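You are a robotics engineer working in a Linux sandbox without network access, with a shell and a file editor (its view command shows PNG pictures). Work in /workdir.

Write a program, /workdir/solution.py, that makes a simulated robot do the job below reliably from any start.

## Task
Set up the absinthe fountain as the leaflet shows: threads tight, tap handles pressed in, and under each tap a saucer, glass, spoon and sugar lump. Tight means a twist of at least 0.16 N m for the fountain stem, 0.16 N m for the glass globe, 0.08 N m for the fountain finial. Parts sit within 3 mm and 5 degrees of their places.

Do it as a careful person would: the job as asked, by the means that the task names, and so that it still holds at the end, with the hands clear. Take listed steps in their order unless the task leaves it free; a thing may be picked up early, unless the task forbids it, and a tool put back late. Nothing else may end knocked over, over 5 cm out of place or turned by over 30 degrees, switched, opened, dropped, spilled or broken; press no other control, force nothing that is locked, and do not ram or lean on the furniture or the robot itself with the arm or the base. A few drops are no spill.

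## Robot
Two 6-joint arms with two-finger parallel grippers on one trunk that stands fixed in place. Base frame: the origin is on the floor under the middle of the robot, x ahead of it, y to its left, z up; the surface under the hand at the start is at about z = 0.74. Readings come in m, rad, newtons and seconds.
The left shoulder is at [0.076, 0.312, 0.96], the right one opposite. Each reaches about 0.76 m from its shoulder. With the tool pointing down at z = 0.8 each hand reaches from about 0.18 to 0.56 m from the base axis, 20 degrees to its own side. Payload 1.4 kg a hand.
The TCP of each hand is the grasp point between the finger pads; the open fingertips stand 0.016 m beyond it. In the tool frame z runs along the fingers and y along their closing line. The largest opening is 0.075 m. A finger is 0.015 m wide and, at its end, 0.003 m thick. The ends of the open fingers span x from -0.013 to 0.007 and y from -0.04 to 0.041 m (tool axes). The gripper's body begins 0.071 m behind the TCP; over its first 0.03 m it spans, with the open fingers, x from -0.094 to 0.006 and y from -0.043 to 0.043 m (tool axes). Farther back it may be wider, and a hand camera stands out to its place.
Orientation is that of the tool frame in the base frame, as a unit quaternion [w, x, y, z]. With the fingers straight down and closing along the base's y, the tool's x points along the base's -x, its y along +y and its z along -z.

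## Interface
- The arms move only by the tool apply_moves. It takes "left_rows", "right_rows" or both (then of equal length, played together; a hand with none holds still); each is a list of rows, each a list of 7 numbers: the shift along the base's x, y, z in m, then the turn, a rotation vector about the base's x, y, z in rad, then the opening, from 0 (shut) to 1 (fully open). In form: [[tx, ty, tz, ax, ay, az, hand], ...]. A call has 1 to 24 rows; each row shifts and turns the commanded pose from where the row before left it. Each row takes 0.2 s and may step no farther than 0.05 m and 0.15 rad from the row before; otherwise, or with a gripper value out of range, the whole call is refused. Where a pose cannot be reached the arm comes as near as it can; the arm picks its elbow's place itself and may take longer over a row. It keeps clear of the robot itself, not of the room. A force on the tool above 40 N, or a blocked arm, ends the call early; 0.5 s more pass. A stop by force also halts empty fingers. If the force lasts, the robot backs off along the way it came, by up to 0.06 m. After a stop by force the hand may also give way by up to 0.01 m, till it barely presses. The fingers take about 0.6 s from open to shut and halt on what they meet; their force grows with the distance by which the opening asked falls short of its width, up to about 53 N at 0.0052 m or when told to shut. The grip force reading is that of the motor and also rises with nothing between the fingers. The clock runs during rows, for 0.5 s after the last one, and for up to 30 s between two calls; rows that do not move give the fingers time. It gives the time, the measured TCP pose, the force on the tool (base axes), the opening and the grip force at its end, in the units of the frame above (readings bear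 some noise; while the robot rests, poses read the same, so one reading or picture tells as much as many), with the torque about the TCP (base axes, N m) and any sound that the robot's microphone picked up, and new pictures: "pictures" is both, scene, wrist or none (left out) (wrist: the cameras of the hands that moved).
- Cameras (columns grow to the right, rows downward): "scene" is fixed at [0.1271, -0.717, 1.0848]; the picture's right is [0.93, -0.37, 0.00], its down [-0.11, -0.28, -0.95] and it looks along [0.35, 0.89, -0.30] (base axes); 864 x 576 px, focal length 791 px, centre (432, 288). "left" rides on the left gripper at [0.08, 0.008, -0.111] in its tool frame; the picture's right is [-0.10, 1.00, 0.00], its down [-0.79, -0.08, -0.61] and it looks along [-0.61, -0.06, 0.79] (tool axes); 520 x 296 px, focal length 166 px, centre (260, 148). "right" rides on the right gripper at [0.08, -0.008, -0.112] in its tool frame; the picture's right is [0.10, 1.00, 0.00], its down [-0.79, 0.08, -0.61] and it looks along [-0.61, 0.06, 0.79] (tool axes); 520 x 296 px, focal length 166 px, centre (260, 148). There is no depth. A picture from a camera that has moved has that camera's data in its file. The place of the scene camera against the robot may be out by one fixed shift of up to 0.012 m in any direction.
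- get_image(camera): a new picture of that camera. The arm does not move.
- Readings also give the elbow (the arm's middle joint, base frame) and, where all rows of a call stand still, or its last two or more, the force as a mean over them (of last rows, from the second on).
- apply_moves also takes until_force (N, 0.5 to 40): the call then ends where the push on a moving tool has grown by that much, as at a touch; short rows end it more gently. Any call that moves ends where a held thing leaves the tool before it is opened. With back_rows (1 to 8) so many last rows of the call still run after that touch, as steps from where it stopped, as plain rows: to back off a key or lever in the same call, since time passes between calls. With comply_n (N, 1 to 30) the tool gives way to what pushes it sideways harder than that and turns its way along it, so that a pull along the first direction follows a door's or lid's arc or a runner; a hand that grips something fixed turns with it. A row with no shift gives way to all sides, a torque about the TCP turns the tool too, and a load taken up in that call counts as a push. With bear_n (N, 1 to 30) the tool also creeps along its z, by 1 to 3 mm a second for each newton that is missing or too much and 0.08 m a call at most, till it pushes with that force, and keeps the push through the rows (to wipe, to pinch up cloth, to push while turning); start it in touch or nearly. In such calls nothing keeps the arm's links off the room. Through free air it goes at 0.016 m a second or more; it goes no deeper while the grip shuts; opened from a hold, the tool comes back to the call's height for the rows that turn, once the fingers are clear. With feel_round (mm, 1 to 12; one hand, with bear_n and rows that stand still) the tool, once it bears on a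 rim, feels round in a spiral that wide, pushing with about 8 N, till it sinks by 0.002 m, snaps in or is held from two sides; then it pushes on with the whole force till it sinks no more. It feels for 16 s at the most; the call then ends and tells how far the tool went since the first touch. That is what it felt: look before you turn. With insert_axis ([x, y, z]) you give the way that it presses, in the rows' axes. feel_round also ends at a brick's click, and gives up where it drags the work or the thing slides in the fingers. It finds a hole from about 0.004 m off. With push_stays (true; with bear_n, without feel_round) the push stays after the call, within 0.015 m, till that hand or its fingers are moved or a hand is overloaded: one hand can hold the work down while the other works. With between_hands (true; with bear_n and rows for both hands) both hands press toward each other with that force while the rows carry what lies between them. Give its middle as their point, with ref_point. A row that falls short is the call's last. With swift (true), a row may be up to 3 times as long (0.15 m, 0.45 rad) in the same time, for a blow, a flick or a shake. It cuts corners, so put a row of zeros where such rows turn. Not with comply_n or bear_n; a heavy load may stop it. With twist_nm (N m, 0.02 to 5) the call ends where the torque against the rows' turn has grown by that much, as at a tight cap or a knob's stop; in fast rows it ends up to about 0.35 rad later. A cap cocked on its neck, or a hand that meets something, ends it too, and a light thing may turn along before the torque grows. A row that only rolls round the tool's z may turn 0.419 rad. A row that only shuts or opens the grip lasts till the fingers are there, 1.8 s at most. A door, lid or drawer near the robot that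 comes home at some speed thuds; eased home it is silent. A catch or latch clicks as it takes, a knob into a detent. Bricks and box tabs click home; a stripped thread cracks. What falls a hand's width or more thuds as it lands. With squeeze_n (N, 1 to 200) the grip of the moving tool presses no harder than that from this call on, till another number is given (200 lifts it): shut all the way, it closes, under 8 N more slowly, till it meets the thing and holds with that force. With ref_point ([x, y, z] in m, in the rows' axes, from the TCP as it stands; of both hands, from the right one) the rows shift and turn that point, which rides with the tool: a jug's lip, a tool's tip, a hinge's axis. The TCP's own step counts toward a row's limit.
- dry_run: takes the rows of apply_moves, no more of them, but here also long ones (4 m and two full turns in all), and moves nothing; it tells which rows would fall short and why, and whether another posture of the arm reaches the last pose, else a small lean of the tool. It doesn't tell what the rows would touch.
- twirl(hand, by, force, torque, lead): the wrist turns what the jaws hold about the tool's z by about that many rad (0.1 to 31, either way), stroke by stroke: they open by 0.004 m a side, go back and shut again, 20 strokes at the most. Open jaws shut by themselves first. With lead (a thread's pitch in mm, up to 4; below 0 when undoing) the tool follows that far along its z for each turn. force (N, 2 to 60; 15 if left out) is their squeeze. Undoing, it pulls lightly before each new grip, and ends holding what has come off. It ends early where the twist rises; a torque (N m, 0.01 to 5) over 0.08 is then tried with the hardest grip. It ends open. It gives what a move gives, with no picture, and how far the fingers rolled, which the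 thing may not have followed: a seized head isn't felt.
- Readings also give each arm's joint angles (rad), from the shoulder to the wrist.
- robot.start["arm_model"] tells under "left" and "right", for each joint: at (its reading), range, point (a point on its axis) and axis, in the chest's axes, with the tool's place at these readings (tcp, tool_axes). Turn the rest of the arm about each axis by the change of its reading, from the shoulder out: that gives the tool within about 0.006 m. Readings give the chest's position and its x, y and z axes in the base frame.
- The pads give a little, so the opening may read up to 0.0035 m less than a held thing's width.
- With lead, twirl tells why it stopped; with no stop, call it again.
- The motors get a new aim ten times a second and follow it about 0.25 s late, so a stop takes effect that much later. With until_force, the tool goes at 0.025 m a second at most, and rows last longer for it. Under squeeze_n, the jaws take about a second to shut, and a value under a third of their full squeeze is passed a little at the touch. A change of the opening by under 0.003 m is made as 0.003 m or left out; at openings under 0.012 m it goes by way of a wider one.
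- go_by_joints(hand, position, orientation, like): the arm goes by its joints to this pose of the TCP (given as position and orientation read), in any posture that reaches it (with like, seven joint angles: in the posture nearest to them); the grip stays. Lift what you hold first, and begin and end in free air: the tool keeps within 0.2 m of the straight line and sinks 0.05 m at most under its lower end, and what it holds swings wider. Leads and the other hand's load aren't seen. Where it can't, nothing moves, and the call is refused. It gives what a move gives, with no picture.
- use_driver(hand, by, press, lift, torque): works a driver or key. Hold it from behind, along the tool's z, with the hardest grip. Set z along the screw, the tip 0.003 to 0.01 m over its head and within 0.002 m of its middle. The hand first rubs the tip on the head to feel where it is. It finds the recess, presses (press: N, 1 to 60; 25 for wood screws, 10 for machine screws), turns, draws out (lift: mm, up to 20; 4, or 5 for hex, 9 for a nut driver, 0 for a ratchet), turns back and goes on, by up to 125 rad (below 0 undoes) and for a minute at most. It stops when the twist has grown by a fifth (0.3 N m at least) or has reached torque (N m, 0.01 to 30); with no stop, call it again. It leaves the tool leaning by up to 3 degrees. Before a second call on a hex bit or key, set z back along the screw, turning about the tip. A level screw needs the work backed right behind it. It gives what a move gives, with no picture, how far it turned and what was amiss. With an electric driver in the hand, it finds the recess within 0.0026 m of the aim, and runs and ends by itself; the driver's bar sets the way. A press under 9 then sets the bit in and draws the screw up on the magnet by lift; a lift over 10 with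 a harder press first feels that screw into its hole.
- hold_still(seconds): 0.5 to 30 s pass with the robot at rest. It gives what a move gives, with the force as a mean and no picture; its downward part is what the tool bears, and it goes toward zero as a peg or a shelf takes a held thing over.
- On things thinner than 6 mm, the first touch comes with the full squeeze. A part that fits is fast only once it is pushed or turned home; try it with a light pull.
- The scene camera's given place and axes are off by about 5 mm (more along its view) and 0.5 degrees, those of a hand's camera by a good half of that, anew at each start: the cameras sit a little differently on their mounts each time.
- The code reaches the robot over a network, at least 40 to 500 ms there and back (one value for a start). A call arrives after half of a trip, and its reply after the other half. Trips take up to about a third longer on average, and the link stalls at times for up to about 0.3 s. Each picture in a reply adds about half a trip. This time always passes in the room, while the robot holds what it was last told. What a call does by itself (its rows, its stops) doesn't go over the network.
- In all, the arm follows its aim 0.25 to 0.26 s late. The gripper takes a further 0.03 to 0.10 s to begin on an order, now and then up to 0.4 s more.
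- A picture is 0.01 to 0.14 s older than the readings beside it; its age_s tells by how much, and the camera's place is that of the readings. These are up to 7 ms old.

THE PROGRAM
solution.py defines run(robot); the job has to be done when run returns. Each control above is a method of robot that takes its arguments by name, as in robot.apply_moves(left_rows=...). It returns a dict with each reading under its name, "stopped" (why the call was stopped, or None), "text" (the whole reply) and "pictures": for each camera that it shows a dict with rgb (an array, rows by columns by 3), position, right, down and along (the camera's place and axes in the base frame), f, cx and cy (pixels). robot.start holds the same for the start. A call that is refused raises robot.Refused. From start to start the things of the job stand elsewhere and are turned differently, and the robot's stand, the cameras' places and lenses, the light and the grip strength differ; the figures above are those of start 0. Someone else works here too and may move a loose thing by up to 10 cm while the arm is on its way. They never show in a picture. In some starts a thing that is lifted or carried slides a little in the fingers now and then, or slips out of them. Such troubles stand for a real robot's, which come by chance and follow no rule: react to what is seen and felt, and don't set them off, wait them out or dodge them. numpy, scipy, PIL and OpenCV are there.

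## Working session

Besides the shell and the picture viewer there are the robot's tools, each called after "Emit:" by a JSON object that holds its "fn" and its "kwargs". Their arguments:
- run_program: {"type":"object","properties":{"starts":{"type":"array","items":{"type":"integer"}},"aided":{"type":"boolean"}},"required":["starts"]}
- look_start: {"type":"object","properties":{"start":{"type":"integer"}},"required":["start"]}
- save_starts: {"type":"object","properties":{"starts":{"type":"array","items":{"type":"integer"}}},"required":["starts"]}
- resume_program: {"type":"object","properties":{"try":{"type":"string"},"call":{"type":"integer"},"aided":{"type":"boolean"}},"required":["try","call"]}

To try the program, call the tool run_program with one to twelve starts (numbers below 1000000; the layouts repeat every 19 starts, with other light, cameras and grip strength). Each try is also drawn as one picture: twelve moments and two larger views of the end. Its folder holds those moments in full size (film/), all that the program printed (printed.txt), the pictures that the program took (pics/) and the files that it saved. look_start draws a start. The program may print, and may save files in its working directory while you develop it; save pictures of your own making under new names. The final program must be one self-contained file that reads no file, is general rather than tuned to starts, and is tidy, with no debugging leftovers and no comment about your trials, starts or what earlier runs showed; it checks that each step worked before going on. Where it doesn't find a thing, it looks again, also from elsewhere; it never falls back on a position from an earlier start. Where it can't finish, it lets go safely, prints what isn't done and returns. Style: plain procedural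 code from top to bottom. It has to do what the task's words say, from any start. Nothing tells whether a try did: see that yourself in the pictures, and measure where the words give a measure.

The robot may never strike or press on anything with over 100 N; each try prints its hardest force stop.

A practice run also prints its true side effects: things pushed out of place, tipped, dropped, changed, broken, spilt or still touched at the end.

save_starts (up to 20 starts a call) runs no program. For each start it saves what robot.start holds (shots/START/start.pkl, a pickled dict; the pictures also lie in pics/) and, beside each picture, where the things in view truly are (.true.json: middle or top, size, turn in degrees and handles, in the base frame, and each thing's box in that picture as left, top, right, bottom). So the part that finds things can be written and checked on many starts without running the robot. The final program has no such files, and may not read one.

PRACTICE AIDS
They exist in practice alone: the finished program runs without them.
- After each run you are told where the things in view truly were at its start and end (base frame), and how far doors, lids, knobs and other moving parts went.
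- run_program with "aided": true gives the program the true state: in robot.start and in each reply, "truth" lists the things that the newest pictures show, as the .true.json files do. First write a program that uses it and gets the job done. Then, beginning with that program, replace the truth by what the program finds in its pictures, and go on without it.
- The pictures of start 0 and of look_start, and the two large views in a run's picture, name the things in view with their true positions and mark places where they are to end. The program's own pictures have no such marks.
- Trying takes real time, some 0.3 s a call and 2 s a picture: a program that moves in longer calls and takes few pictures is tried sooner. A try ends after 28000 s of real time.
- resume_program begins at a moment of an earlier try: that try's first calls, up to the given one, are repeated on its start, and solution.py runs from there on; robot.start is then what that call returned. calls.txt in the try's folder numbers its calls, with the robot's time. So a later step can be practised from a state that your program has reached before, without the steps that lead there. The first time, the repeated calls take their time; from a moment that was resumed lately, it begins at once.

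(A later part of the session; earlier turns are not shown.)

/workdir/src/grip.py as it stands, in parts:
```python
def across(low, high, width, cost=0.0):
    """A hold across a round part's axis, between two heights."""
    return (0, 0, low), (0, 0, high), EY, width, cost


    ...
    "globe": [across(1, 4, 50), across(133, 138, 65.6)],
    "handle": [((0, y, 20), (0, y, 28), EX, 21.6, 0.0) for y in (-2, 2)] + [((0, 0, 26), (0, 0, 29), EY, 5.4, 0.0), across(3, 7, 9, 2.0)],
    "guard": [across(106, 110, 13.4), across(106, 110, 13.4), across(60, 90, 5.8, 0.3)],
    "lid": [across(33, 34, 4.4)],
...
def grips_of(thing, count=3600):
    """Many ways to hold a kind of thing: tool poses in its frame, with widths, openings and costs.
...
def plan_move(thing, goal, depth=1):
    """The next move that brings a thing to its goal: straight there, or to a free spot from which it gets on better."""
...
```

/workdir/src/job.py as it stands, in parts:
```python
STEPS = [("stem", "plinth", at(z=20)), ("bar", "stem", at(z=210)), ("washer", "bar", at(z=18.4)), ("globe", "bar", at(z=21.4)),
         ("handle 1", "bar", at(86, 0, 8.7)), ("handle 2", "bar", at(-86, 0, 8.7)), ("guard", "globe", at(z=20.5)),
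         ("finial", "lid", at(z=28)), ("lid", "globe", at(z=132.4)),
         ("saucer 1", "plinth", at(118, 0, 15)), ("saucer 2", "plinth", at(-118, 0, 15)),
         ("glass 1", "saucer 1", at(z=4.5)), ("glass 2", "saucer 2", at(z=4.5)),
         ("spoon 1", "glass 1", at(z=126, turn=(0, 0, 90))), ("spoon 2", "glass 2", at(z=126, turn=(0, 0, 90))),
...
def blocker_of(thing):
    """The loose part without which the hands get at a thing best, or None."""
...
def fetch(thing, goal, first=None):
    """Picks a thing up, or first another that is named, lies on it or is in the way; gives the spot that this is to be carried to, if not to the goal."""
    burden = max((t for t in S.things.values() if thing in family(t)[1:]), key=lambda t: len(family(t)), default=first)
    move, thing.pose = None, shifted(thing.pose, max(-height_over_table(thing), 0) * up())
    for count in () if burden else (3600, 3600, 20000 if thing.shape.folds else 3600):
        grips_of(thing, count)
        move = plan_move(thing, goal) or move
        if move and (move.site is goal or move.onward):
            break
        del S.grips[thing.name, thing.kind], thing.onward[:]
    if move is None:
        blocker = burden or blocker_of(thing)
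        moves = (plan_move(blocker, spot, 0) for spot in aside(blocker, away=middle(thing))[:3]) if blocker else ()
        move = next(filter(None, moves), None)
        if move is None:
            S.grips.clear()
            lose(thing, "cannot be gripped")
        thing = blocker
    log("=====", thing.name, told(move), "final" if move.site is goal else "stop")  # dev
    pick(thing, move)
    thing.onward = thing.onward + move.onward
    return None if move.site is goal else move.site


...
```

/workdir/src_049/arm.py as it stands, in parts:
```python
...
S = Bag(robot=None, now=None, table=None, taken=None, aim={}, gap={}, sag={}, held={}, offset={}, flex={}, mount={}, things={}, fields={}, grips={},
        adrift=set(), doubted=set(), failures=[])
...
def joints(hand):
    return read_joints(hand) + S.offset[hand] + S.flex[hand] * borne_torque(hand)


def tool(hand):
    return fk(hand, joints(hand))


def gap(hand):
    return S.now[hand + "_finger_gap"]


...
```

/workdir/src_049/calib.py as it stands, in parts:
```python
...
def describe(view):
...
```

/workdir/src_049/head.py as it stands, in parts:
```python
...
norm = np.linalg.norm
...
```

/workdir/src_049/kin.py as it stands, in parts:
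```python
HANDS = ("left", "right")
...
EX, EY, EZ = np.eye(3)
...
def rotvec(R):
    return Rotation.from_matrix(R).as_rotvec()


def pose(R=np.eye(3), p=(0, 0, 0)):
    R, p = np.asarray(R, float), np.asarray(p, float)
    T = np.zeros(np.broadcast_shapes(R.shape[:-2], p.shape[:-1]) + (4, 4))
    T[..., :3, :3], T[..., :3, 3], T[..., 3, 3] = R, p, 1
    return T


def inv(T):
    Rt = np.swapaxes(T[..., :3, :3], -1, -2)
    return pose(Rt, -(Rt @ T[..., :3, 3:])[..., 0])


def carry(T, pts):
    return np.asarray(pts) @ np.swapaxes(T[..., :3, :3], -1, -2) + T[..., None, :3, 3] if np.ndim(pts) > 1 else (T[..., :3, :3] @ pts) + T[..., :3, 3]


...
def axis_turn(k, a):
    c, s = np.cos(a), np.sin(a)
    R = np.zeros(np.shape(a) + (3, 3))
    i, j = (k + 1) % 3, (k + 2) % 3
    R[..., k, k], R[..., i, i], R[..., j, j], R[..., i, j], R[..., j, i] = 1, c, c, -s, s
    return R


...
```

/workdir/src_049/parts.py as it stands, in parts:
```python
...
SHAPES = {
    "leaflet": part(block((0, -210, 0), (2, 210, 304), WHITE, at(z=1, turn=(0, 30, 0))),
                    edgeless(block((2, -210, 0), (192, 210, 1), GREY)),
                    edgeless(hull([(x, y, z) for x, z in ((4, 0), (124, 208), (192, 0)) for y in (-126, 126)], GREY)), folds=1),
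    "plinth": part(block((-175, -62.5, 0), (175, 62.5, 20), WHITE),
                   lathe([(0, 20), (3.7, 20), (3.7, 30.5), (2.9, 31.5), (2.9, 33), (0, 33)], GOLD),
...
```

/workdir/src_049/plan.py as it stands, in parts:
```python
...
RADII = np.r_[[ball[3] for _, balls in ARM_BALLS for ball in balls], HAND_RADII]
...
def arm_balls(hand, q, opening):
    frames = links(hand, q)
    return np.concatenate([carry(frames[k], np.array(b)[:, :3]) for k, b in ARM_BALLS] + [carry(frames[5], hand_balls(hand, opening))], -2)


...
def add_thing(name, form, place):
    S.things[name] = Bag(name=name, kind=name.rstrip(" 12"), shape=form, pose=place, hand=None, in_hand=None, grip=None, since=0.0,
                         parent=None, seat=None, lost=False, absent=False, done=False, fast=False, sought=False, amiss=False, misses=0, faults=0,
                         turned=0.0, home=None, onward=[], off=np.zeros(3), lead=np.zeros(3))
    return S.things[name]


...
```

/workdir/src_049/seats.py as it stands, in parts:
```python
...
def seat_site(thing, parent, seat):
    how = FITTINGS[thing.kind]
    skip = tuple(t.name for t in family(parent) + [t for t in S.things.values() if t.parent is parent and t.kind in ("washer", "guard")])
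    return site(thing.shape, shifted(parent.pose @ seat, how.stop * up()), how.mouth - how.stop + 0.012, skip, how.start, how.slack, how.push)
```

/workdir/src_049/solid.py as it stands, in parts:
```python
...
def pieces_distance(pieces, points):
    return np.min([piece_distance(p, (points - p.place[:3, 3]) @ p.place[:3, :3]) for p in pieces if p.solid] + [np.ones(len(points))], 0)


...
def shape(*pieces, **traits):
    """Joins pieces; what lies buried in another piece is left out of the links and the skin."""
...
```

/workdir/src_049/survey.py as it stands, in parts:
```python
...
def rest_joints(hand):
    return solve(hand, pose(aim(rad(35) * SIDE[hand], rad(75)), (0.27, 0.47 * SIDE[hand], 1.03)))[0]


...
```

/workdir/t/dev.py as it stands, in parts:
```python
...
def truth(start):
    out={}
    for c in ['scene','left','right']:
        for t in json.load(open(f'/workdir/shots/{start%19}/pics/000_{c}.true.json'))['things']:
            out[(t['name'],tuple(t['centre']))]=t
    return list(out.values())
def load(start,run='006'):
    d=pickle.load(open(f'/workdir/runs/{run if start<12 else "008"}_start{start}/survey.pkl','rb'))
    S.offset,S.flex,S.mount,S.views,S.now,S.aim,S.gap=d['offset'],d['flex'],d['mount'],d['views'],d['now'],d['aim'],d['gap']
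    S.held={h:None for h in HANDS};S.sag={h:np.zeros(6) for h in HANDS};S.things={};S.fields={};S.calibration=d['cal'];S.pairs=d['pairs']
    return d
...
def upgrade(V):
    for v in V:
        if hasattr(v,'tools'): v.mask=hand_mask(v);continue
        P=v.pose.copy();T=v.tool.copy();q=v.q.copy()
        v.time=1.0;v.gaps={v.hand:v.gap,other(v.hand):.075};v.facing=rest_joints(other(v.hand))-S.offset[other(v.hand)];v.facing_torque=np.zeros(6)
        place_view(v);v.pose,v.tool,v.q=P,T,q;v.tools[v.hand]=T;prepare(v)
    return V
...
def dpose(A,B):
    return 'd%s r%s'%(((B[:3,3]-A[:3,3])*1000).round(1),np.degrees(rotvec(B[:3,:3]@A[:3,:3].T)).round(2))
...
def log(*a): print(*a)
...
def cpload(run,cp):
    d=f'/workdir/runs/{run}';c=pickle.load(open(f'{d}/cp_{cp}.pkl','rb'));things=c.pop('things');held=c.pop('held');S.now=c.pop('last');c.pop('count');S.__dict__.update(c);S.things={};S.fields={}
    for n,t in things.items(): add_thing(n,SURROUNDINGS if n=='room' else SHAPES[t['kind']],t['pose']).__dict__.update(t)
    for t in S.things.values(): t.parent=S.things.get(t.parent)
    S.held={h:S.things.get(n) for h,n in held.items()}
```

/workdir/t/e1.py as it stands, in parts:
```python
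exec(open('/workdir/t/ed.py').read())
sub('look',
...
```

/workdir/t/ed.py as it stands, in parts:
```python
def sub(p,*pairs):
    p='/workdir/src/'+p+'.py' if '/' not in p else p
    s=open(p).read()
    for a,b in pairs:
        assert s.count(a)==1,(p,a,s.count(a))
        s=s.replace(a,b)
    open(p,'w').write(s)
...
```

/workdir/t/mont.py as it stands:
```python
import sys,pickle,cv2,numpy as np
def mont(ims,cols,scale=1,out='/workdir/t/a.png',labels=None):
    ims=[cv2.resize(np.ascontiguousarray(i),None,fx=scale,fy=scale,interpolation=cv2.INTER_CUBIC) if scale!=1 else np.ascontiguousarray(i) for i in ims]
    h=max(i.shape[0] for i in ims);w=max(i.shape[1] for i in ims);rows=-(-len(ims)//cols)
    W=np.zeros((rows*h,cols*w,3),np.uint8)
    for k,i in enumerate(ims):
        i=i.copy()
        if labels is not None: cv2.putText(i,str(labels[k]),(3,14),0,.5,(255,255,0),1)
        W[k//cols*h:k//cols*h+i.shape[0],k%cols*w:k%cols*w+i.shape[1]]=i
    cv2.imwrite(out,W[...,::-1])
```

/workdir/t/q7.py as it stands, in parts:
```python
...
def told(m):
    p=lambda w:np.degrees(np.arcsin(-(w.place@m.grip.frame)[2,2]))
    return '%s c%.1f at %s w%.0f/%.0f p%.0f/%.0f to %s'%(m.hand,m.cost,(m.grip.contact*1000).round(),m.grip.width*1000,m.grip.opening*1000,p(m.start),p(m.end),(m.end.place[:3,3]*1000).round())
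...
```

View /workdir/t/b.png

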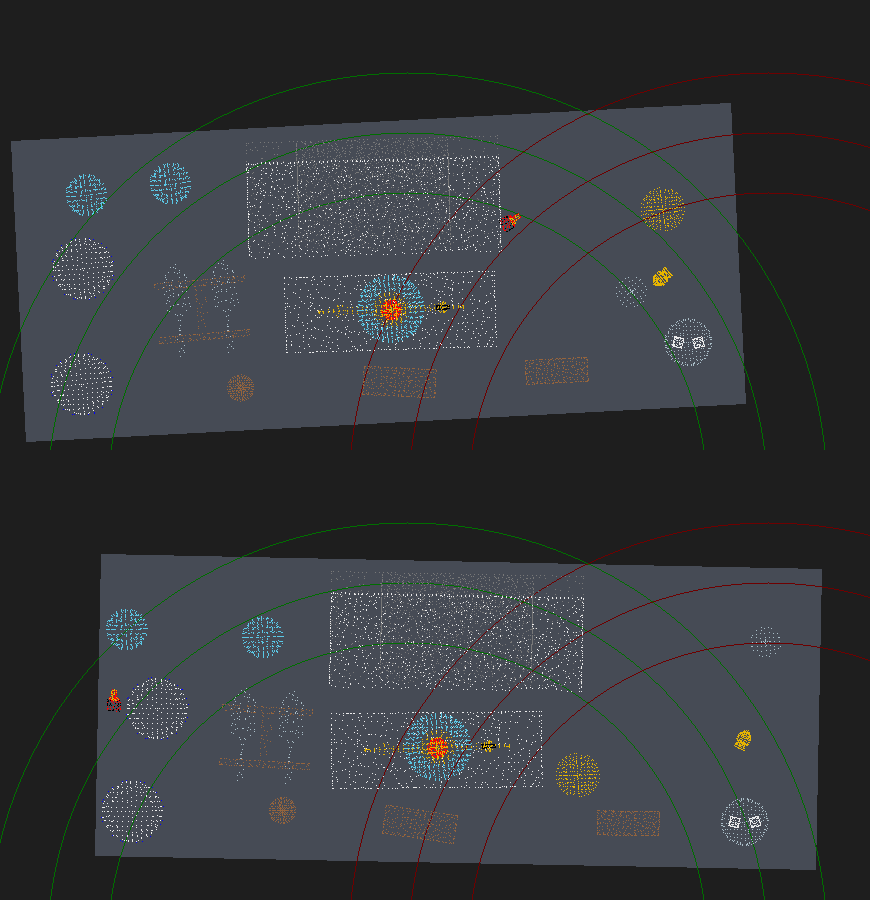

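```bash
cd /workdir; cat > t/e2.py <<'E'
exec(open('/workdir/t/ed.py').read())
sub('grip',('''    "handle": [((0, y, 20), (0, y, 28), EX, 21.6, 0.0) for y in (-2, 2)] + [((0, 0, 26), (0, 0, 29), EY, 5.4, 0.0), across(3, 7, 9, 2.0)],
''','''    "handle": [((0, y, 20), (0, y, 28), EX, 21.6, 0.0) for y in (-2, 2)] + [((0, 0, 26), (0, 0, 29), EY, 5.4, 0.0), ((0, 0, 2), (0, 0, 8), EX, 9, 2.0)],
'''))
sub('job',('(3600, 3600, 20000 if thing.shape.folds else 3600)','(3600, 3600, 9000 if thing.shape.folds else 3600)'))
E
python3 t/e2.py; cat > t/q7b.py <<'E'
exec(open('/workdir/t/q7.py').read().split("for run in")[0])
for run in ('049_start78','049_start70'):
    cpload(run,'end');J={h:rest_joints(h) for h in HANDS};joints=lambda h:J[h];t=S.things['handle 2'];t.lost=t.absent=False;bar=S.things['bar'];seat=[s for s in STEPS if s[0]==t.name][0][2];S.failures=[]
    for n in (3600,3600,9000):
        S.grips={};t.onward=[];t0=time.time();grips_of(t,n);goal=seat_site(t,bar,seat);m=plan_move(t,goal)
        print(run,m and told(m),m and m.site is goal,'%.1fs'%(time.time()-t0),resource.getrusage(0).ru_maxrss//1000,'MB')
    b=blocker_of(t);print(b and b.name)
E
timeout 400 python3 t/q7b.py; sed -n 1,60p src/sight.py
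```

```text
049_start78 left c6.2 at [0. 0. 5.] w10/24 p87/83 to [291. -41. 752.] False 3.1s 243 MB
049_start78 left c7.9 at [0. 0. 3.] w8/22 p79/77 to [374.  21. 751.] False 4.9s 245 MB
049_start78 left c6.3 at [0. 0. 2.] w9/23 p83/80 to [269. -40. 752.] False 5.3s 417 MB
None
049_start70 None None 0.7s 417 MB
049_start70 None None 0.7s 417 MB
049_start70 None None 1.5s 422 MB
None
THIRDS = np.full(3, 1 / 3, np.float32)
SWELLING = (1.2, 0.45)


def ramp(x, low, high):
    return np.clip((x - low) / (high - low), 0, 1)


def lookup(image, pixels):
    pixels = np.float32(pixels)
    return cv2.remap(image, pixels[..., 0], pixels[..., 1], cv2.INTER_LINEAR, borderMode=cv2.BORDER_REPLICATE)


def tints(view, rgb):
    """Warmth and yellow-green of colours, whatever their brightness and the camera's cast."""
    red, green, blue = (rgb[..., k] * view.balance[k] for k in range(3))
    total = red + green + blue + 30
    return (red - blue) / total, (green - (red + blue) / 2) / total, total / 3 - 10


def likeness(view, rgb, material):
    """How well colours suit a material, from 0 to 1."""
    warm, green, light = tints(view, rgb)
    if material == GOLD:
        return np.maximum(ramp(warm, 0.08, 0.2) * ramp(green, -0.002, 0.025), ramp(light, 190, 220) * ramp(green, 0.008, 0.025))
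    if material == WOOD:
        return ramp(warm, 0.07, 0.14) * ramp(green, 0.025, 0.005) * ramp(green, -0.1, -0.06)
    if material == RED:
        return ramp(green, -0.06, -0.12) * ramp(warm, 0.08, 0.18)
    if material == BLUE:
        return ramp(warm, -0.08, -0.18)
    if material == BLACK:
        return ramp(light, 0.8 * view.level, 0.5 * view.level)
    return ramp(light, 1.2 * view.level, 1.8 * view.level) * ramp(np.abs(warm), 0.14, 0.08)


def prepare(view):
    """Measures a picture's colour cast, the brightness of its greys and its grain."""
    rgb = np.float32(view.rgb[::3, ::3]).reshape(-1, 3)
    light = rgb.mean(1)
    grey = rgb[(np.ptp(rgb, axis=1) < 0.35 * light) & (light > 25) & (light < 235)]
    ratio = np.median(grey / grey.mean(1, keepdims=True), 0) if len(grey) > 100 else np.ones(3)
    view.mask, view.balance = hand_mask(view), np.float32(1 / ratio)
    view.level = float(np.clip(np.percentile(light, 45), 45, 110))
    view.grain = float(np.median(np.abs(np.diff(np.float32(view.rgb[::4, :, 1]), 2, axis=1)))) / 1.65 + 0.5


def place_in(view, thing):
    return thing.pose if thing.hand is None else view.tools[thing.hand] @ thing.in_hand


def behind_hand(view, points):
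    return lookup(view.mask, project(view, np.atleast_2d(points))[0][None])[0] > 0


def screens_before(view, centre, size, skip=()):
    """The pieces of the hands and the known things that may hide something round a point."""
    way = view.pose[:3, 3] - centre
    items = [(t.shape, place_in(view, t), 0.0006) for t in S.things.values() if t.name not in skip and t.since <= view.time and not t.absent]
    items += [(form, view.tools[hand] @ place, -0.0008) for hand in HANDS for form, place in hand_parts(view.gaps[hand])]
```

```bash
cd /workdir; cat t/x25.py; ls runs/049_start75 | head -30; cat > t/track.py <<'E'
def learn_print(views):
    """Notes how the spots of the leaflet's print look, and where on it they lie."""
    leaflet, points, looks = S.things["leaflet"], [], []
    board = leaflet.shape.pieces[0].place
    for view in views:
        eye = inv(leaflet.pose @ board) @ view.pose
        rays = view.spots @ eye[:3, :3].T
        hits = eye[:3, 3] - rays * eye[0, 3] / np.maximum(rays[:, :1], 0.01)
        on = (eye[0, 3] < 0) & (rays[:, 0] > 0.35) & (np.abs(hits[:, 1:] - (0, 0.152)) < (0.205, 0.147)).all(1)
        points.append(carry(board, hits[on]))
        looks.append(view.looks[on])
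    S.print = Bag(points=np.concatenate(points), looks=np.concatenate(looks))


def leaflet_move(view):
    """How the leaflet has been shifted and turned in its own frame, going by its print in a picture; None if it stands as before."""
    describe(view)
    alike, eye = view.looks @ S.print.looks.T, inv(S.things["leaflet"].pose) @ view.pose
    points, rays = S.print.points[alike.argmax(1)], view.spots @ eye[:3, :3].T
    far = (points[:, 2] - eye[2, 3]) * rays[:, 2] / np.maximum(rays[:, 2] ** 2, 0.2 ** 2)
    kept = (alike.max(1) > 0.9) & (np.abs(rays[:, 2]) > 0.2) & (far > 0.05) & (far < 0.6)
    points, seen = points[kept, :2], (eye[:3, 3] + rays * far[:, None])[kept, :2]
    if kept.sum() < 20:
        return None
    M, agree = cv2.estimateAffinePartial2D(points, seen, ransacReprojThreshold=0.006)
    agree = agree[:, 0] > 0
    stay=(norm(seen - points, axis=1) < 0.012).sum()
    turn = axis_turn(2, np.arctan2(M[1, 0], M[0, 0]))
    return kept.sum(),agree.sum(),stay,norm(M[:,0]).round(2),np.degrees(np.arctan2(M[1, 0], M[0, 0])).round(1),(1000*(seen[agree].mean(0)-turn[:2,:2]@points[agree].mean(0))).round(),(1000*points[agree].std(0)).round()
E
cat > t/q9.py <<'E'
exec(open('/workdir/t/dev.py').read());exec(open('/workdir/t/track.py').read())
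run=sys.argv[1];d=f'/workdir/runs/{run}';t1=float(sys.argv[2])
cpload(run,'stock');st=int(run.split('start')[1]);L=S.things['leaflet'].pose.copy()
load(st%19);upgrade(S.views);_,P=pickle.load(open(f'/workdir/t/found{st%19}.pkl','rb'));add_thing('leaflet',SHAPES['leaflet'],P['leaflet'])
for v in S.views: describe(v)
learn_print(S.views);print(len(S.print.points));S.things['leaflet'].pose=L
for f in sorted(glob.glob(d+'/fits/v*.pkl')):
    v=Bag(**{a:(cv2.imdecode(b,-1) if a in('rgb','mask') else b) for a,b in pickle.load(open(f,'rb')).items()})
    if v.time<t1:
        t0=time.time();r=leaflet_move(v)
        print('%5.0f'%v.time,v.hand[0],*(r or ()),'%.2fs'%(time.time()-t0))
E
timeout 300 python3 t/q9.py 049_start75 1300 | cut -c1-90
```

```text
def main(robot):
    whole(Counted(robot))
    checkpoint('end')
calls.pkl
calls.txt
cp_bar.pkl
cp_end.pkl
cp_finial.pkl
cp_finial_started.pkl
cp_globe.pkl
cp_globe_started.pkl
cp_guard.pkl
cp_handle1.pkl
cp_handle2.pkl
cp_lid.pkl
cp_saucer1.pkl
cp_saucer2.pkl
cp_stem.pkl
cp_stem_started.pkl
cp_washer.pkl
film
film.png
fits
log.txt
ov
pics
printed.txt
solution.pyTraceback (most recent call last):
  File "/workdir/t/q9.py", line 3, in <module>
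    cpload(run,'stock');st=int(run.split('start')[1]);L=S.things['leaflet'].pose.copy()
    ~~~~~~^^^^^^^^^^^^^
  File "<string>", line 118, in cpload
FileNotFoundError: [Errno 2] No such file or directory: '/workdir/runs/049_start75/cp_stock.pkl'
```

```bash
cd /workdir; sed -i "s/cpload(run,'stock')/cpload(run,'stem')/" t/q9.py; timeout 300 python3 t/q9.py 049_start75 1300 | cut -c1-90
```

```text
4525
  193 l 167 40 1 1.04 -6.9 [-37. -14.] [10. 24.] 0.11s
  197 l 79 6 0 0.37 -6.7 [-21. 126.] [ 1. 63.] 0.11s
  202 l 52 8 0 0.82 -9.3 [-48.  -3.] [15. 16.] 0.14s
  208 l 93 9 0 0.83 50.4 [-21.  72.] [ 8. 41.] 0.11s
  225 r 50 7 0 1.15 -5.5 [-38. 177.] [ 2. 59.] 0.10s
  225 l 146 48 0 1.07 -5.3 [-41. 175.] [20. 74.] 0.13s
  234 r 50 8 0 1.15 -5.8 [-39. 176.] [ 3. 61.] 0.11s
  239 r 48 6 0 1.54 135.7 [155. -51.] [22. 39.] 0.11s
  239 l 116 49 0 1.11 -6.4 [-38. 175.] [21. 80.] 0.12s
  290 l 314 143 0 1.03 -3.1 [-50. 168.] [41. 70.] 0.12s
  296 l 263 115 0 1.03 -3.3 [-49. 170.] [41. 51.] 0.12s
  583 l 274 135 0 1.02 -2.9 [-51. 170.] [40. 71.] 0.11s
  590 l 112 44 1 1.0 -3.3 [-48. 166.] [14. 51.] 0.12s
  599 l 178 85 0 1.06 -2.9 [-48. 175.] [ 23. 116.] 0.07s
  610 l 173 78 0 1.07 -3.7 [-40. 170.] [14. 77.] 0.06s
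  618 l 151 41 0 1.03 -3.9 [-42. 166.] [15. 37.] 0.07s
  621 l 51 12 0 1.04 -9.3 [-27. 166.] [9. 8.] 0.10s
  628 l 31 9 0 1.01 -7.4 [-23. 165.] [3. 9.] 0.09s
  634 l 36 10 0 1.05 -8.5 [-27. 167.] [ 6. 10.] 0.10s
  650 r 111 58 0 1.05 -3.9 [-50. 173.] [25. 89.] 0.08s
  650 l 208 85 0 1.01 -4.0 [-45. 168.] [43. 60.] 0.09s
  658 r 112 65 0 1.05 -3.7 [-51. 172.] [24. 88.] 0.10s
  664 r 0.09s
  664 l 224 92 0 1.02 -4.0 [-45. 168.] [42. 60.] 0.10s
  693 l 231 95 0 1.01 -4.0 [-47. 166.] [30. 60.] 0.12s
  694 r 0.10s
  715 l 224 89 0 1.04 -4.5 [-42. 169.] [24. 56.] 0.12s
  736 l 59 7 0 0.86 -0.5 [-75. 145.] [ 6. 58.] 0.10s
  727 l 295 103 0 1.07 -2.5 [-48. 170.] [31. 49.] 0.11s
  722 l 96 33 0 1.02 -3.5 [-44. 162.] [12. 90.] 0.12s
  748 l 105 8 0 1.13 -3.4 [-51. 180.] [36. 27.] 0.09s
  764 l 217 91 0 1.03 -3.7 [-41. 171.] [20. 59.] 0.10s
  768 l 84 24 0 1.16 -9.4 [-26. 175.] [12. 40.] 0.11s
  771 l 31 9 0 1.19 -11.7 [-21. 173.] [ 4. 32.] 0.10s
  781 l 135 51 0 1.06 -4.5 [-35. 172.] [10. 66.] 0.10s
  798 r 99 41 0 1.04 -3.5 [-53. 173.] [37. 60.] 0.10s
  798 l 300 105 0 1.06 -3.0 [-44. 171.] [47. 80.] 0.10s
  807 r 107 52 0 1.04 -3.8 [-53. 171.] [33. 57.] 0.09s
  813 r 106 40 0 1.03 -4.8 [-45. 171.] [29. 53.] 0.13s
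  813 l 383 158 0 1.05 -3.2 [-46. 171.] [45. 94.] 0.10s
  833 l 332 136 0 1.04 -3.5 [-46. 172.] [44. 98.] 0.09s
  835 r 128 43 0 1.05 -5.8 [-41. 172.] [32. 48.] 0.11s
  852 l 0.07s
  855 l 0.08s
  858 l 0.08s
  869 l 0.08s
  890 r 42 4 0 0.63 24.5 [-314.  -23.] [38. 50.] 0.11s
  890 l 96 42 0 1.06 -3.6 [-50. 177.] [27. 44.] 0.09s
  897 r 51 4 0 2.28 -27.9 [-262.   30.] [38.  1.] 0.12s
  902 r 47 24 0 1.06 -4.6 [-49. 175.] [20. 96.] 0.08s
  902 l 92 31 0 1.05 -3.9 [-50. 174.] [27. 75.] 0.10s
  949 l 0.07s
  954 l 49 12 0 1.13 -9.9 [-27. 196.] [ 17. 131.] 0.07s
 1238 l 0.07s
 1252 r 64 6 0 1.52 109.5 [ -52. -705.] [24. 30.] 0.06s
 1255 r 22 3 0 5.29 153.7 [-104. -482.] [35. 10.] 0.07s
 1259 r 0.07s
 1269 r 25 4 0 0.58 5.6 [-376. -511.] [19. 92.] 0.07s
 1278 r 0.07s
 1288 r 30 4 0 0.01 -164.2 [ -88. -558.] [ 0. 70.] 0.07s
 1297 r 61 3 0 1.29 69.3 [ -82. -611.] [19. 51.] 0.06s
```

```bash
cd /workdir; head -30 runs/049_start75/log.txt | cut -c1-150; cat > t/q10.py <<'E'
exec(open('/workdir/t/dev.py').read())
T,P=pickle.load(open('/workdir/t/found18.pkl','rb'));print('found18',P['leaflet'][:3,3],np.degrees(rotvec(P['leaflet'][:3,:3])),P['plinth'][:3,3])
for cp in ('stem','bar','end'):
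    cpload('049_start75',cp);L=S.things['leaflet'].pose;print(cp,L[:3,3],np.degrees(rotvec(L[:3,:3])),S.things['plinth'].pose[:3,3])
for t in truth(18):
    if 'leaf' in t['name'] or 'plinth' in t['name'] or 'instr' in t['name']: print(t)
ims=[]
for f in sorted(glob.glob('/workdir/runs/049_start75/film/*'))[:6]: ims.append(cv2.resize(cv2.imread(f),(520,347)));print(f)
cv2.imwrite('/workdir/t/b.png',np.vstack([np.hstack(ims[:3]),np.hstack(ims[3:6])]))
E
python3 t/q10.py
```

```text
  159   stock plinth 0.78 [-57.5  28.8  18. ]
  159   stock leaflet 0.29 [166.5  18.  133.4]
  159   stock saucer 1 0.61 [-17.  508.   13.3]
  159   stock saucer 2 0.60 [-169.2  516.1   12. ]
  159   stock holder 0.99 [-181.4 -298.8    6.6]
  159   stock bar 0.66 [-188.8  -25.2   35.5]
  159   stock bar stand 0.74 [-188.9  -25.    14.4]
  159   stock rack 0.43 [-62.5 335.3   8. ]
  159   stock washer 0.92 [-200.8  171.6   17.7]
  159   stock washer stand 0.82 [-200.5  171.7   11.2]
  159   stock lid 0.86 [ -91.1 -265.2   15.7]
  159   stock stem 0.61 [152.9 271.8 121. ]
  159   stock dish 0.39 [-123.4 -414.2    0.5]
  159   stock finial 0.62 [  30.5 -341.7   10.3]
  159   stock handle 1 0.41 [-126.9 -551.1    6.9]
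  159   stock handle 2 0.39 [ 145.2 -453.4    6.1]
  159   stock spoon 1 0.50 [-57.5 295.3  13.1]
  159   stock spoon 2 0.47 [-60.9 375.   13.3]
  159   stock globe 0.44 [ 172.6 -313.8   55. ]
  159   stock glass 1 0.48 [ 94.2 387.5  61.8]
  159   stock glass 2 0.45 [130.  483.5  61.9]
  159   stock guard 0.44 [ -13.7 -500.2   56.3]
  159   stock sugar 1 0.62 [-120.7 -431.4   11. ]
  159   stock sugar 2 0.57 [-125.9 -397.3   11.8]
  159 ===== stem left c0.7 at [  0.    0.  204.9] w29/51 p39/39 to [387.1 260.8 760.3] final
  193   [0] place stem d[-1.3 -1.4 -0.4] r[0. -0.2 -0. ] sup [44] [119]
  197   [1] place stem d[0.2 -0.2 -0.3] r[-0.1 -0.  0.1] sup [45 45] [118 156]
  202   [2] place stem d[0.4 -0.1 -0.4] r[-0.1 0.  0. ] sup [45 44 45] [120 159 163]
  204   shut, expected 28.8 F[-1.5 -0.2  0.1] M[0.04, -0.03, -0.01] gap 29.6 grip 50
  208   [3] hold stem d[-0. -1.1 0.3] r[0.2 -0. -0.2] sup [42] [152]
found18 [0.481 0.225 0.737] [ 0.204  1.121 -0.513] [0.387 0.261 0.736]
stem [0.515 0.24  0.734] [-0.194  1.091  4.586] [0.385 0.259 0.735]
bar [0.515 0.24  0.734] [-0.194  1.091  4.586] [0.385 0.259 0.735]
end [0.515 0.24  0.734] [-0.194  1.091  4.586] [0.385 0.262 0.734]
{'name': 'marble plinth', 'centre': [0.393, 0.266, 0.756], 'size': [0.35, 0.125, 0.033], 'yaw': -84.0, 'tilt': 0, 'foot_top_z': [0.74, 0.773], 'box': [343, 110, 520, 173]}
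/workdir/runs/049_start75/film/00_0s.png
/workdir/runs/049_start75/film/01_71s.png
/workdir/runs/049_start75/film/02_229s.png
/workdir/runs/049_start75/film/03_446s.png
/workdir/runs/049_start75/film/04_763s.png
/workdir/runs/049_start75/film/05_1045s.png
```

View /workdir/t/b.png

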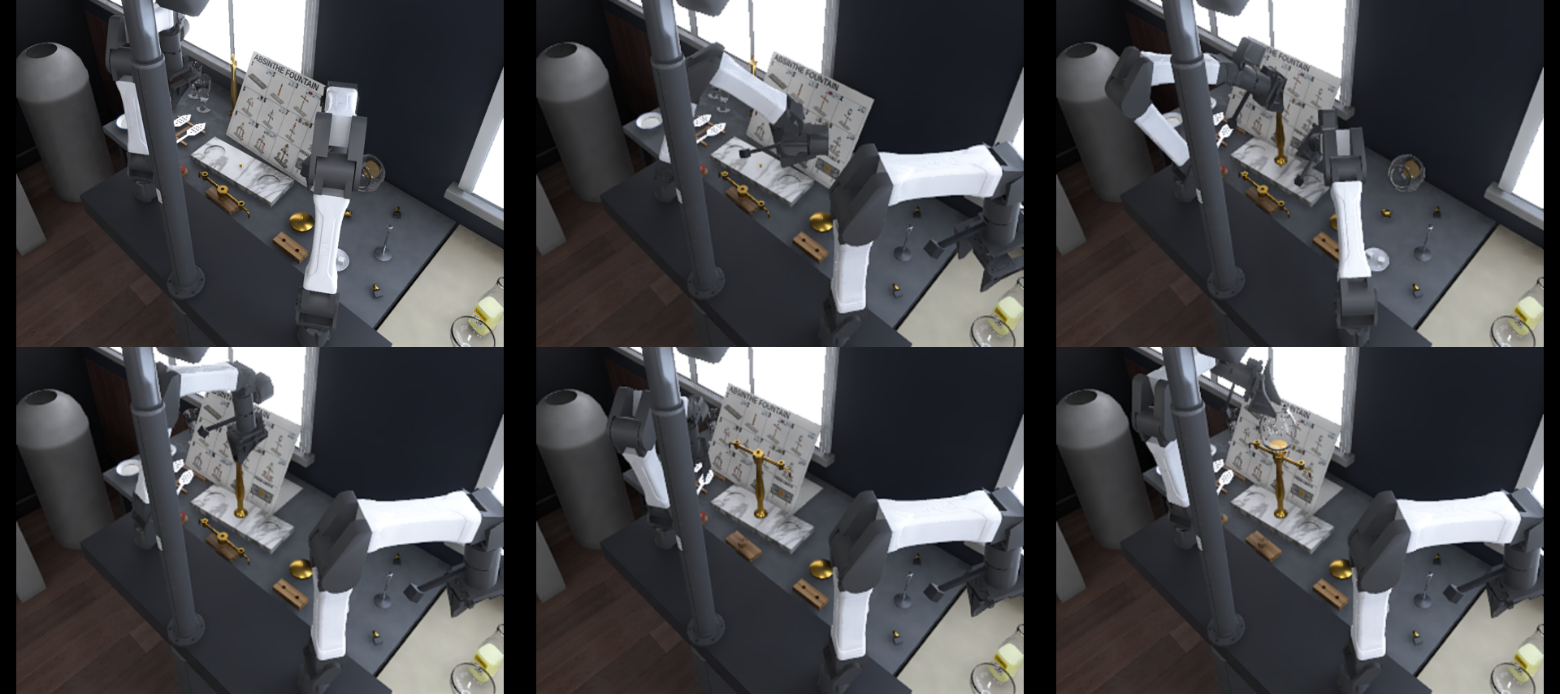

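```bash
cd /workdir; grep -h "stock leaflet" runs/04[479]_start*/log.txt | awk '{print $4}' | sort | tr '\n' ' '; echo; cat > t/q11.py <<'E'
exec(open('/workdir/t/dev.py').read())
T,P=pickle.load(open('/workdir/t/found18.pkl','rb'))
run='049_start75';cpload(run,'stem');C=pickle.load(open(f'/workdir/runs/{run}/calls.pkl','rb'))
for c in C:
    if c[1]!='get_image' and 200<c[3]['clock']<228:
        S.now=c[3];S.aim=c[4];out=[]
        for h in HANDS:
            B=arm_balls(h,joints(h),gap(h))
            for L in (S.things['leaflet'].pose,P['leaflet']):
                d=pieces_distance(SHAPES['leaflet'].pieces,carry(inv(L),B))-RADII;out.append('%s %.0f'%(h[0],d.min()*1000))
        print(c[0],'%.0f'%c[3]['clock'],[k for k in c[2] if 'rows' in k],out,np.round(S.now['left_force'],1),np.round(S.now['right_force'],1),(tool('right')[:3,3]*1000).round(),c[3]['stopped'])
for d in sorted(glob.glob('/workdir/runs/04[479]_start*')):
    st=int(d.split('start')[1].split('_')[0]);f=d+'/cp_stem.pkl'
    if not os.path.exists(f): continue
    th=pickle.load(open(f,'rb'))['things'];P=pickle.load(open(f'/workdir/t/found{st%19}.pkl','rb'))[1]
    sc=[l.split()[3] for l in open(d+'/log.txt') if 'stock leaflet' in l]
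    print(d[-11:],sc,dpose(P['leaflet'],th['leaflet']['pose']))
E
python3 t/q11.py
```

```text
0.23 0.29 0.44 0.46 0.46 0.49 0.51 0.53 0.57 0.65 0.72 0.74 0.76 0.76 0.77 0.80 0.81 0.83 0.87 0.87 0.87 0.87 0.88 0.88 0.89 0.89 0.89 0.90 0.91 0.91 0.95 0.95 0.96 0.97 0.97 1.00 
104 202 ['left_rows'] ['l 12', 'l 27', 'r 590', 'r 546'] [0.4 0.2 0.8] [ 1.4 -0.3 -0.3] [ 260. -471. 1026.] None
106 204 ['left_rows'] ['l 23', 'l 38', 'r 590', 'r 546'] [-2.2 -0.5 -0.2] [ 0.3 -0.5 -1.2] [ 260. -471. 1026.] None
107 206 ['left_rows'] ['l 28', 'l 45', 'r 590', 'r 546'] [-1.9  0.1 -5.7] [0.2 0.1 0.1] [ 260. -471. 1026.] None
108 208 ['left_rows'] ['l 27', 'l 44', 'r 590', 'r 546'] [-0.5 -0.4 -4.8] [-0.1  0.1 -0.4] [ 260. -471. 1026.] None
110 213 ['left_rows'] ['l 192', 'l 173', 'r 590', 'r 545'] [-2.8  1.5 -6.5] [-0.6 -0.1  0.3] [ 260. -471. 1026.] None
111 216 ['left_rows'] ['l 223', 'l 195', 'r 590', 'r 546'] [ 3.4  0.6 -2.4] [ 0.4 -0.6  0.2] [ 260. -471. 1026.] None
112 220 ['right_rows'] ['l 219', 'l 192', 'r 217', 'r 186'] [ 0.6  0.1 -4.2] [-4.6 -1.8 -1. ] [ 566. -181.  913.] None
113 224 ['right_rows'] ['l 219', 'l 192', 'r 71', 'r 34'] [ 0.  -0.1 -2.9] [-1.3 -0.8  0.1] [427. 222. 796.] None
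114 225 ['right_rows'] ['l 219', 'l 192', 'r 76', 'r 39'] [ 0.4 -0.9 -3. ] [-1.8 -0.7  0.8] [428. 218. 804.] None
044_start38 ['0.95'] d[-1.3  0.2  1.7] r[ 0.07 -0.05 -0.03]
044_start39 ['0.81'] d[ 1.4 -2.6 -0.3] r[-0.32  0.37  0.99]
044_start40 ['0.80'] d[-2.   1.6  0.8] r[ 0.18  0.31 -0.04]
044_start41 ['0.87'] d[-0.1 -1.2 -0.5] r[-0.12 -0.19 -0.11]
044_start42 ['0.46'] d[-12.6  -4.7  -0.8] r[-0.64  1.53 -0.45]
044_start43 ['0.57'] d[-8.8  5.2 -0.5] r[-0.9  -0.46 -2.89]
044_start44 ['0.72'] d[-1.7  1.6 -1.8] r[-0.02 -0.34 -0.67]
044_start45 ['0.51'] d[-3.   2.1 -1.1] r[ 0.03  0.09 -0.98]
044_start46 ['0.91'] d[1.  1.9 1.2] r[ 0.19  0.22 -0.69]
044_start51 ['0.87'] d[-0.5 -0.4  0.1] r[-0.11 -0.26 -0.05]
044_start52 ['0.88'] d[ 0.5 -0.3 -2. ] r[-0.19 -0.36  0.02]
044_start68 ['0.65'] d[ 5.   3.3 -0.2] r[ 0.98 -0.8   0.17]
047_start38 ['0.96'] d[-1.2 -0.3  0.7] r[ 0.04 -0.01 -0.06]
047_start42 ['0.44'] d[-13.1  -3.9  -0.6] r[-0.65  0.95 -0.84]
047_start56 ['0.23'] d[ 3.9 -5.4 -3.2] r[-0.84 -0.31 -8.47]
047_start57 ['0.97'] d[-1.3 -1.   0.9] r[ 0.06  0.14 -0.06]
047_start58 ['0.76'] d[ 0.5 -1.7  1.2] r[-0.17  0.34  0.58]
047_start59 ['0.87'] d[-0.5  0.1  0.9] r[ 0.07  0.18 -0.01]
047_start60 ['0.89'] d[-0.3 -0.2 -0. ] r[-0.03 -0.06  0.01]
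047_start61 ['0.46'] d[-16.8  -5.7  -1.6] r[-0.29  0.39 -1.54]
047_start62 ['0.53'] d[-10.8   4.3  -0.7] r[-0.82 -0.76 -3.54]
047_start63 ['0.89'] d[ 0.1 -1.1 -1.5] r[ 0.04 -0.22  0.  ]
047_start64 ['0.77'] d[-1.  -5.2 -0.5] r[0.56 0.02 0.66]
049_start65 ['0.74'] d[ 0.4 -1.1  0.3] r[ 0.1  -0.   -0.15]
049_start67 ['0.49'] d[ 1.   2.9 -0.3] r[-0.05  0.14 -0.25]
049_start70 ['0.83'] d[ 0.1  0.2 -0. ] r[-0.07 -0.47 -0.02]
049_start71 ['0.87'] d[ 0.9  0.8 -1.5] r[-0.11 -0.37  0.07]
049_start72 ['1.00'] d[-0.2 -1.   0.5] r[ 0.13 -0.21 -0.02]
049_start73 ['0.91'] d[22.5 10.1 -0.8] r[ 1.48 -1.21  0.81]
049_start74 ['0.89'] d[-1.8  1.1  0.3] r[-0.16  0.1  -0.16]
049_start75 ['0.29'] d[33.5 15.5 -2.3] r[-0.35 -0.04  5.1 ]
049_start76 ['0.97'] d[-1.  -2.  -0.1] r[ 0.01  0.04 -0.31]
049_start77 ['0.76'] d[ 1.8 -2.4  0.7] r[-0.06  0.26  1.05]
049_start78 ['0.90'] d[-0.3  0.5  0.8] r[0.12 0.2  0.06]
049_start79 ['0.95'] d[ 0.5 -0.6 -1.4] r[-0.23 -0.26 -0.03]
```

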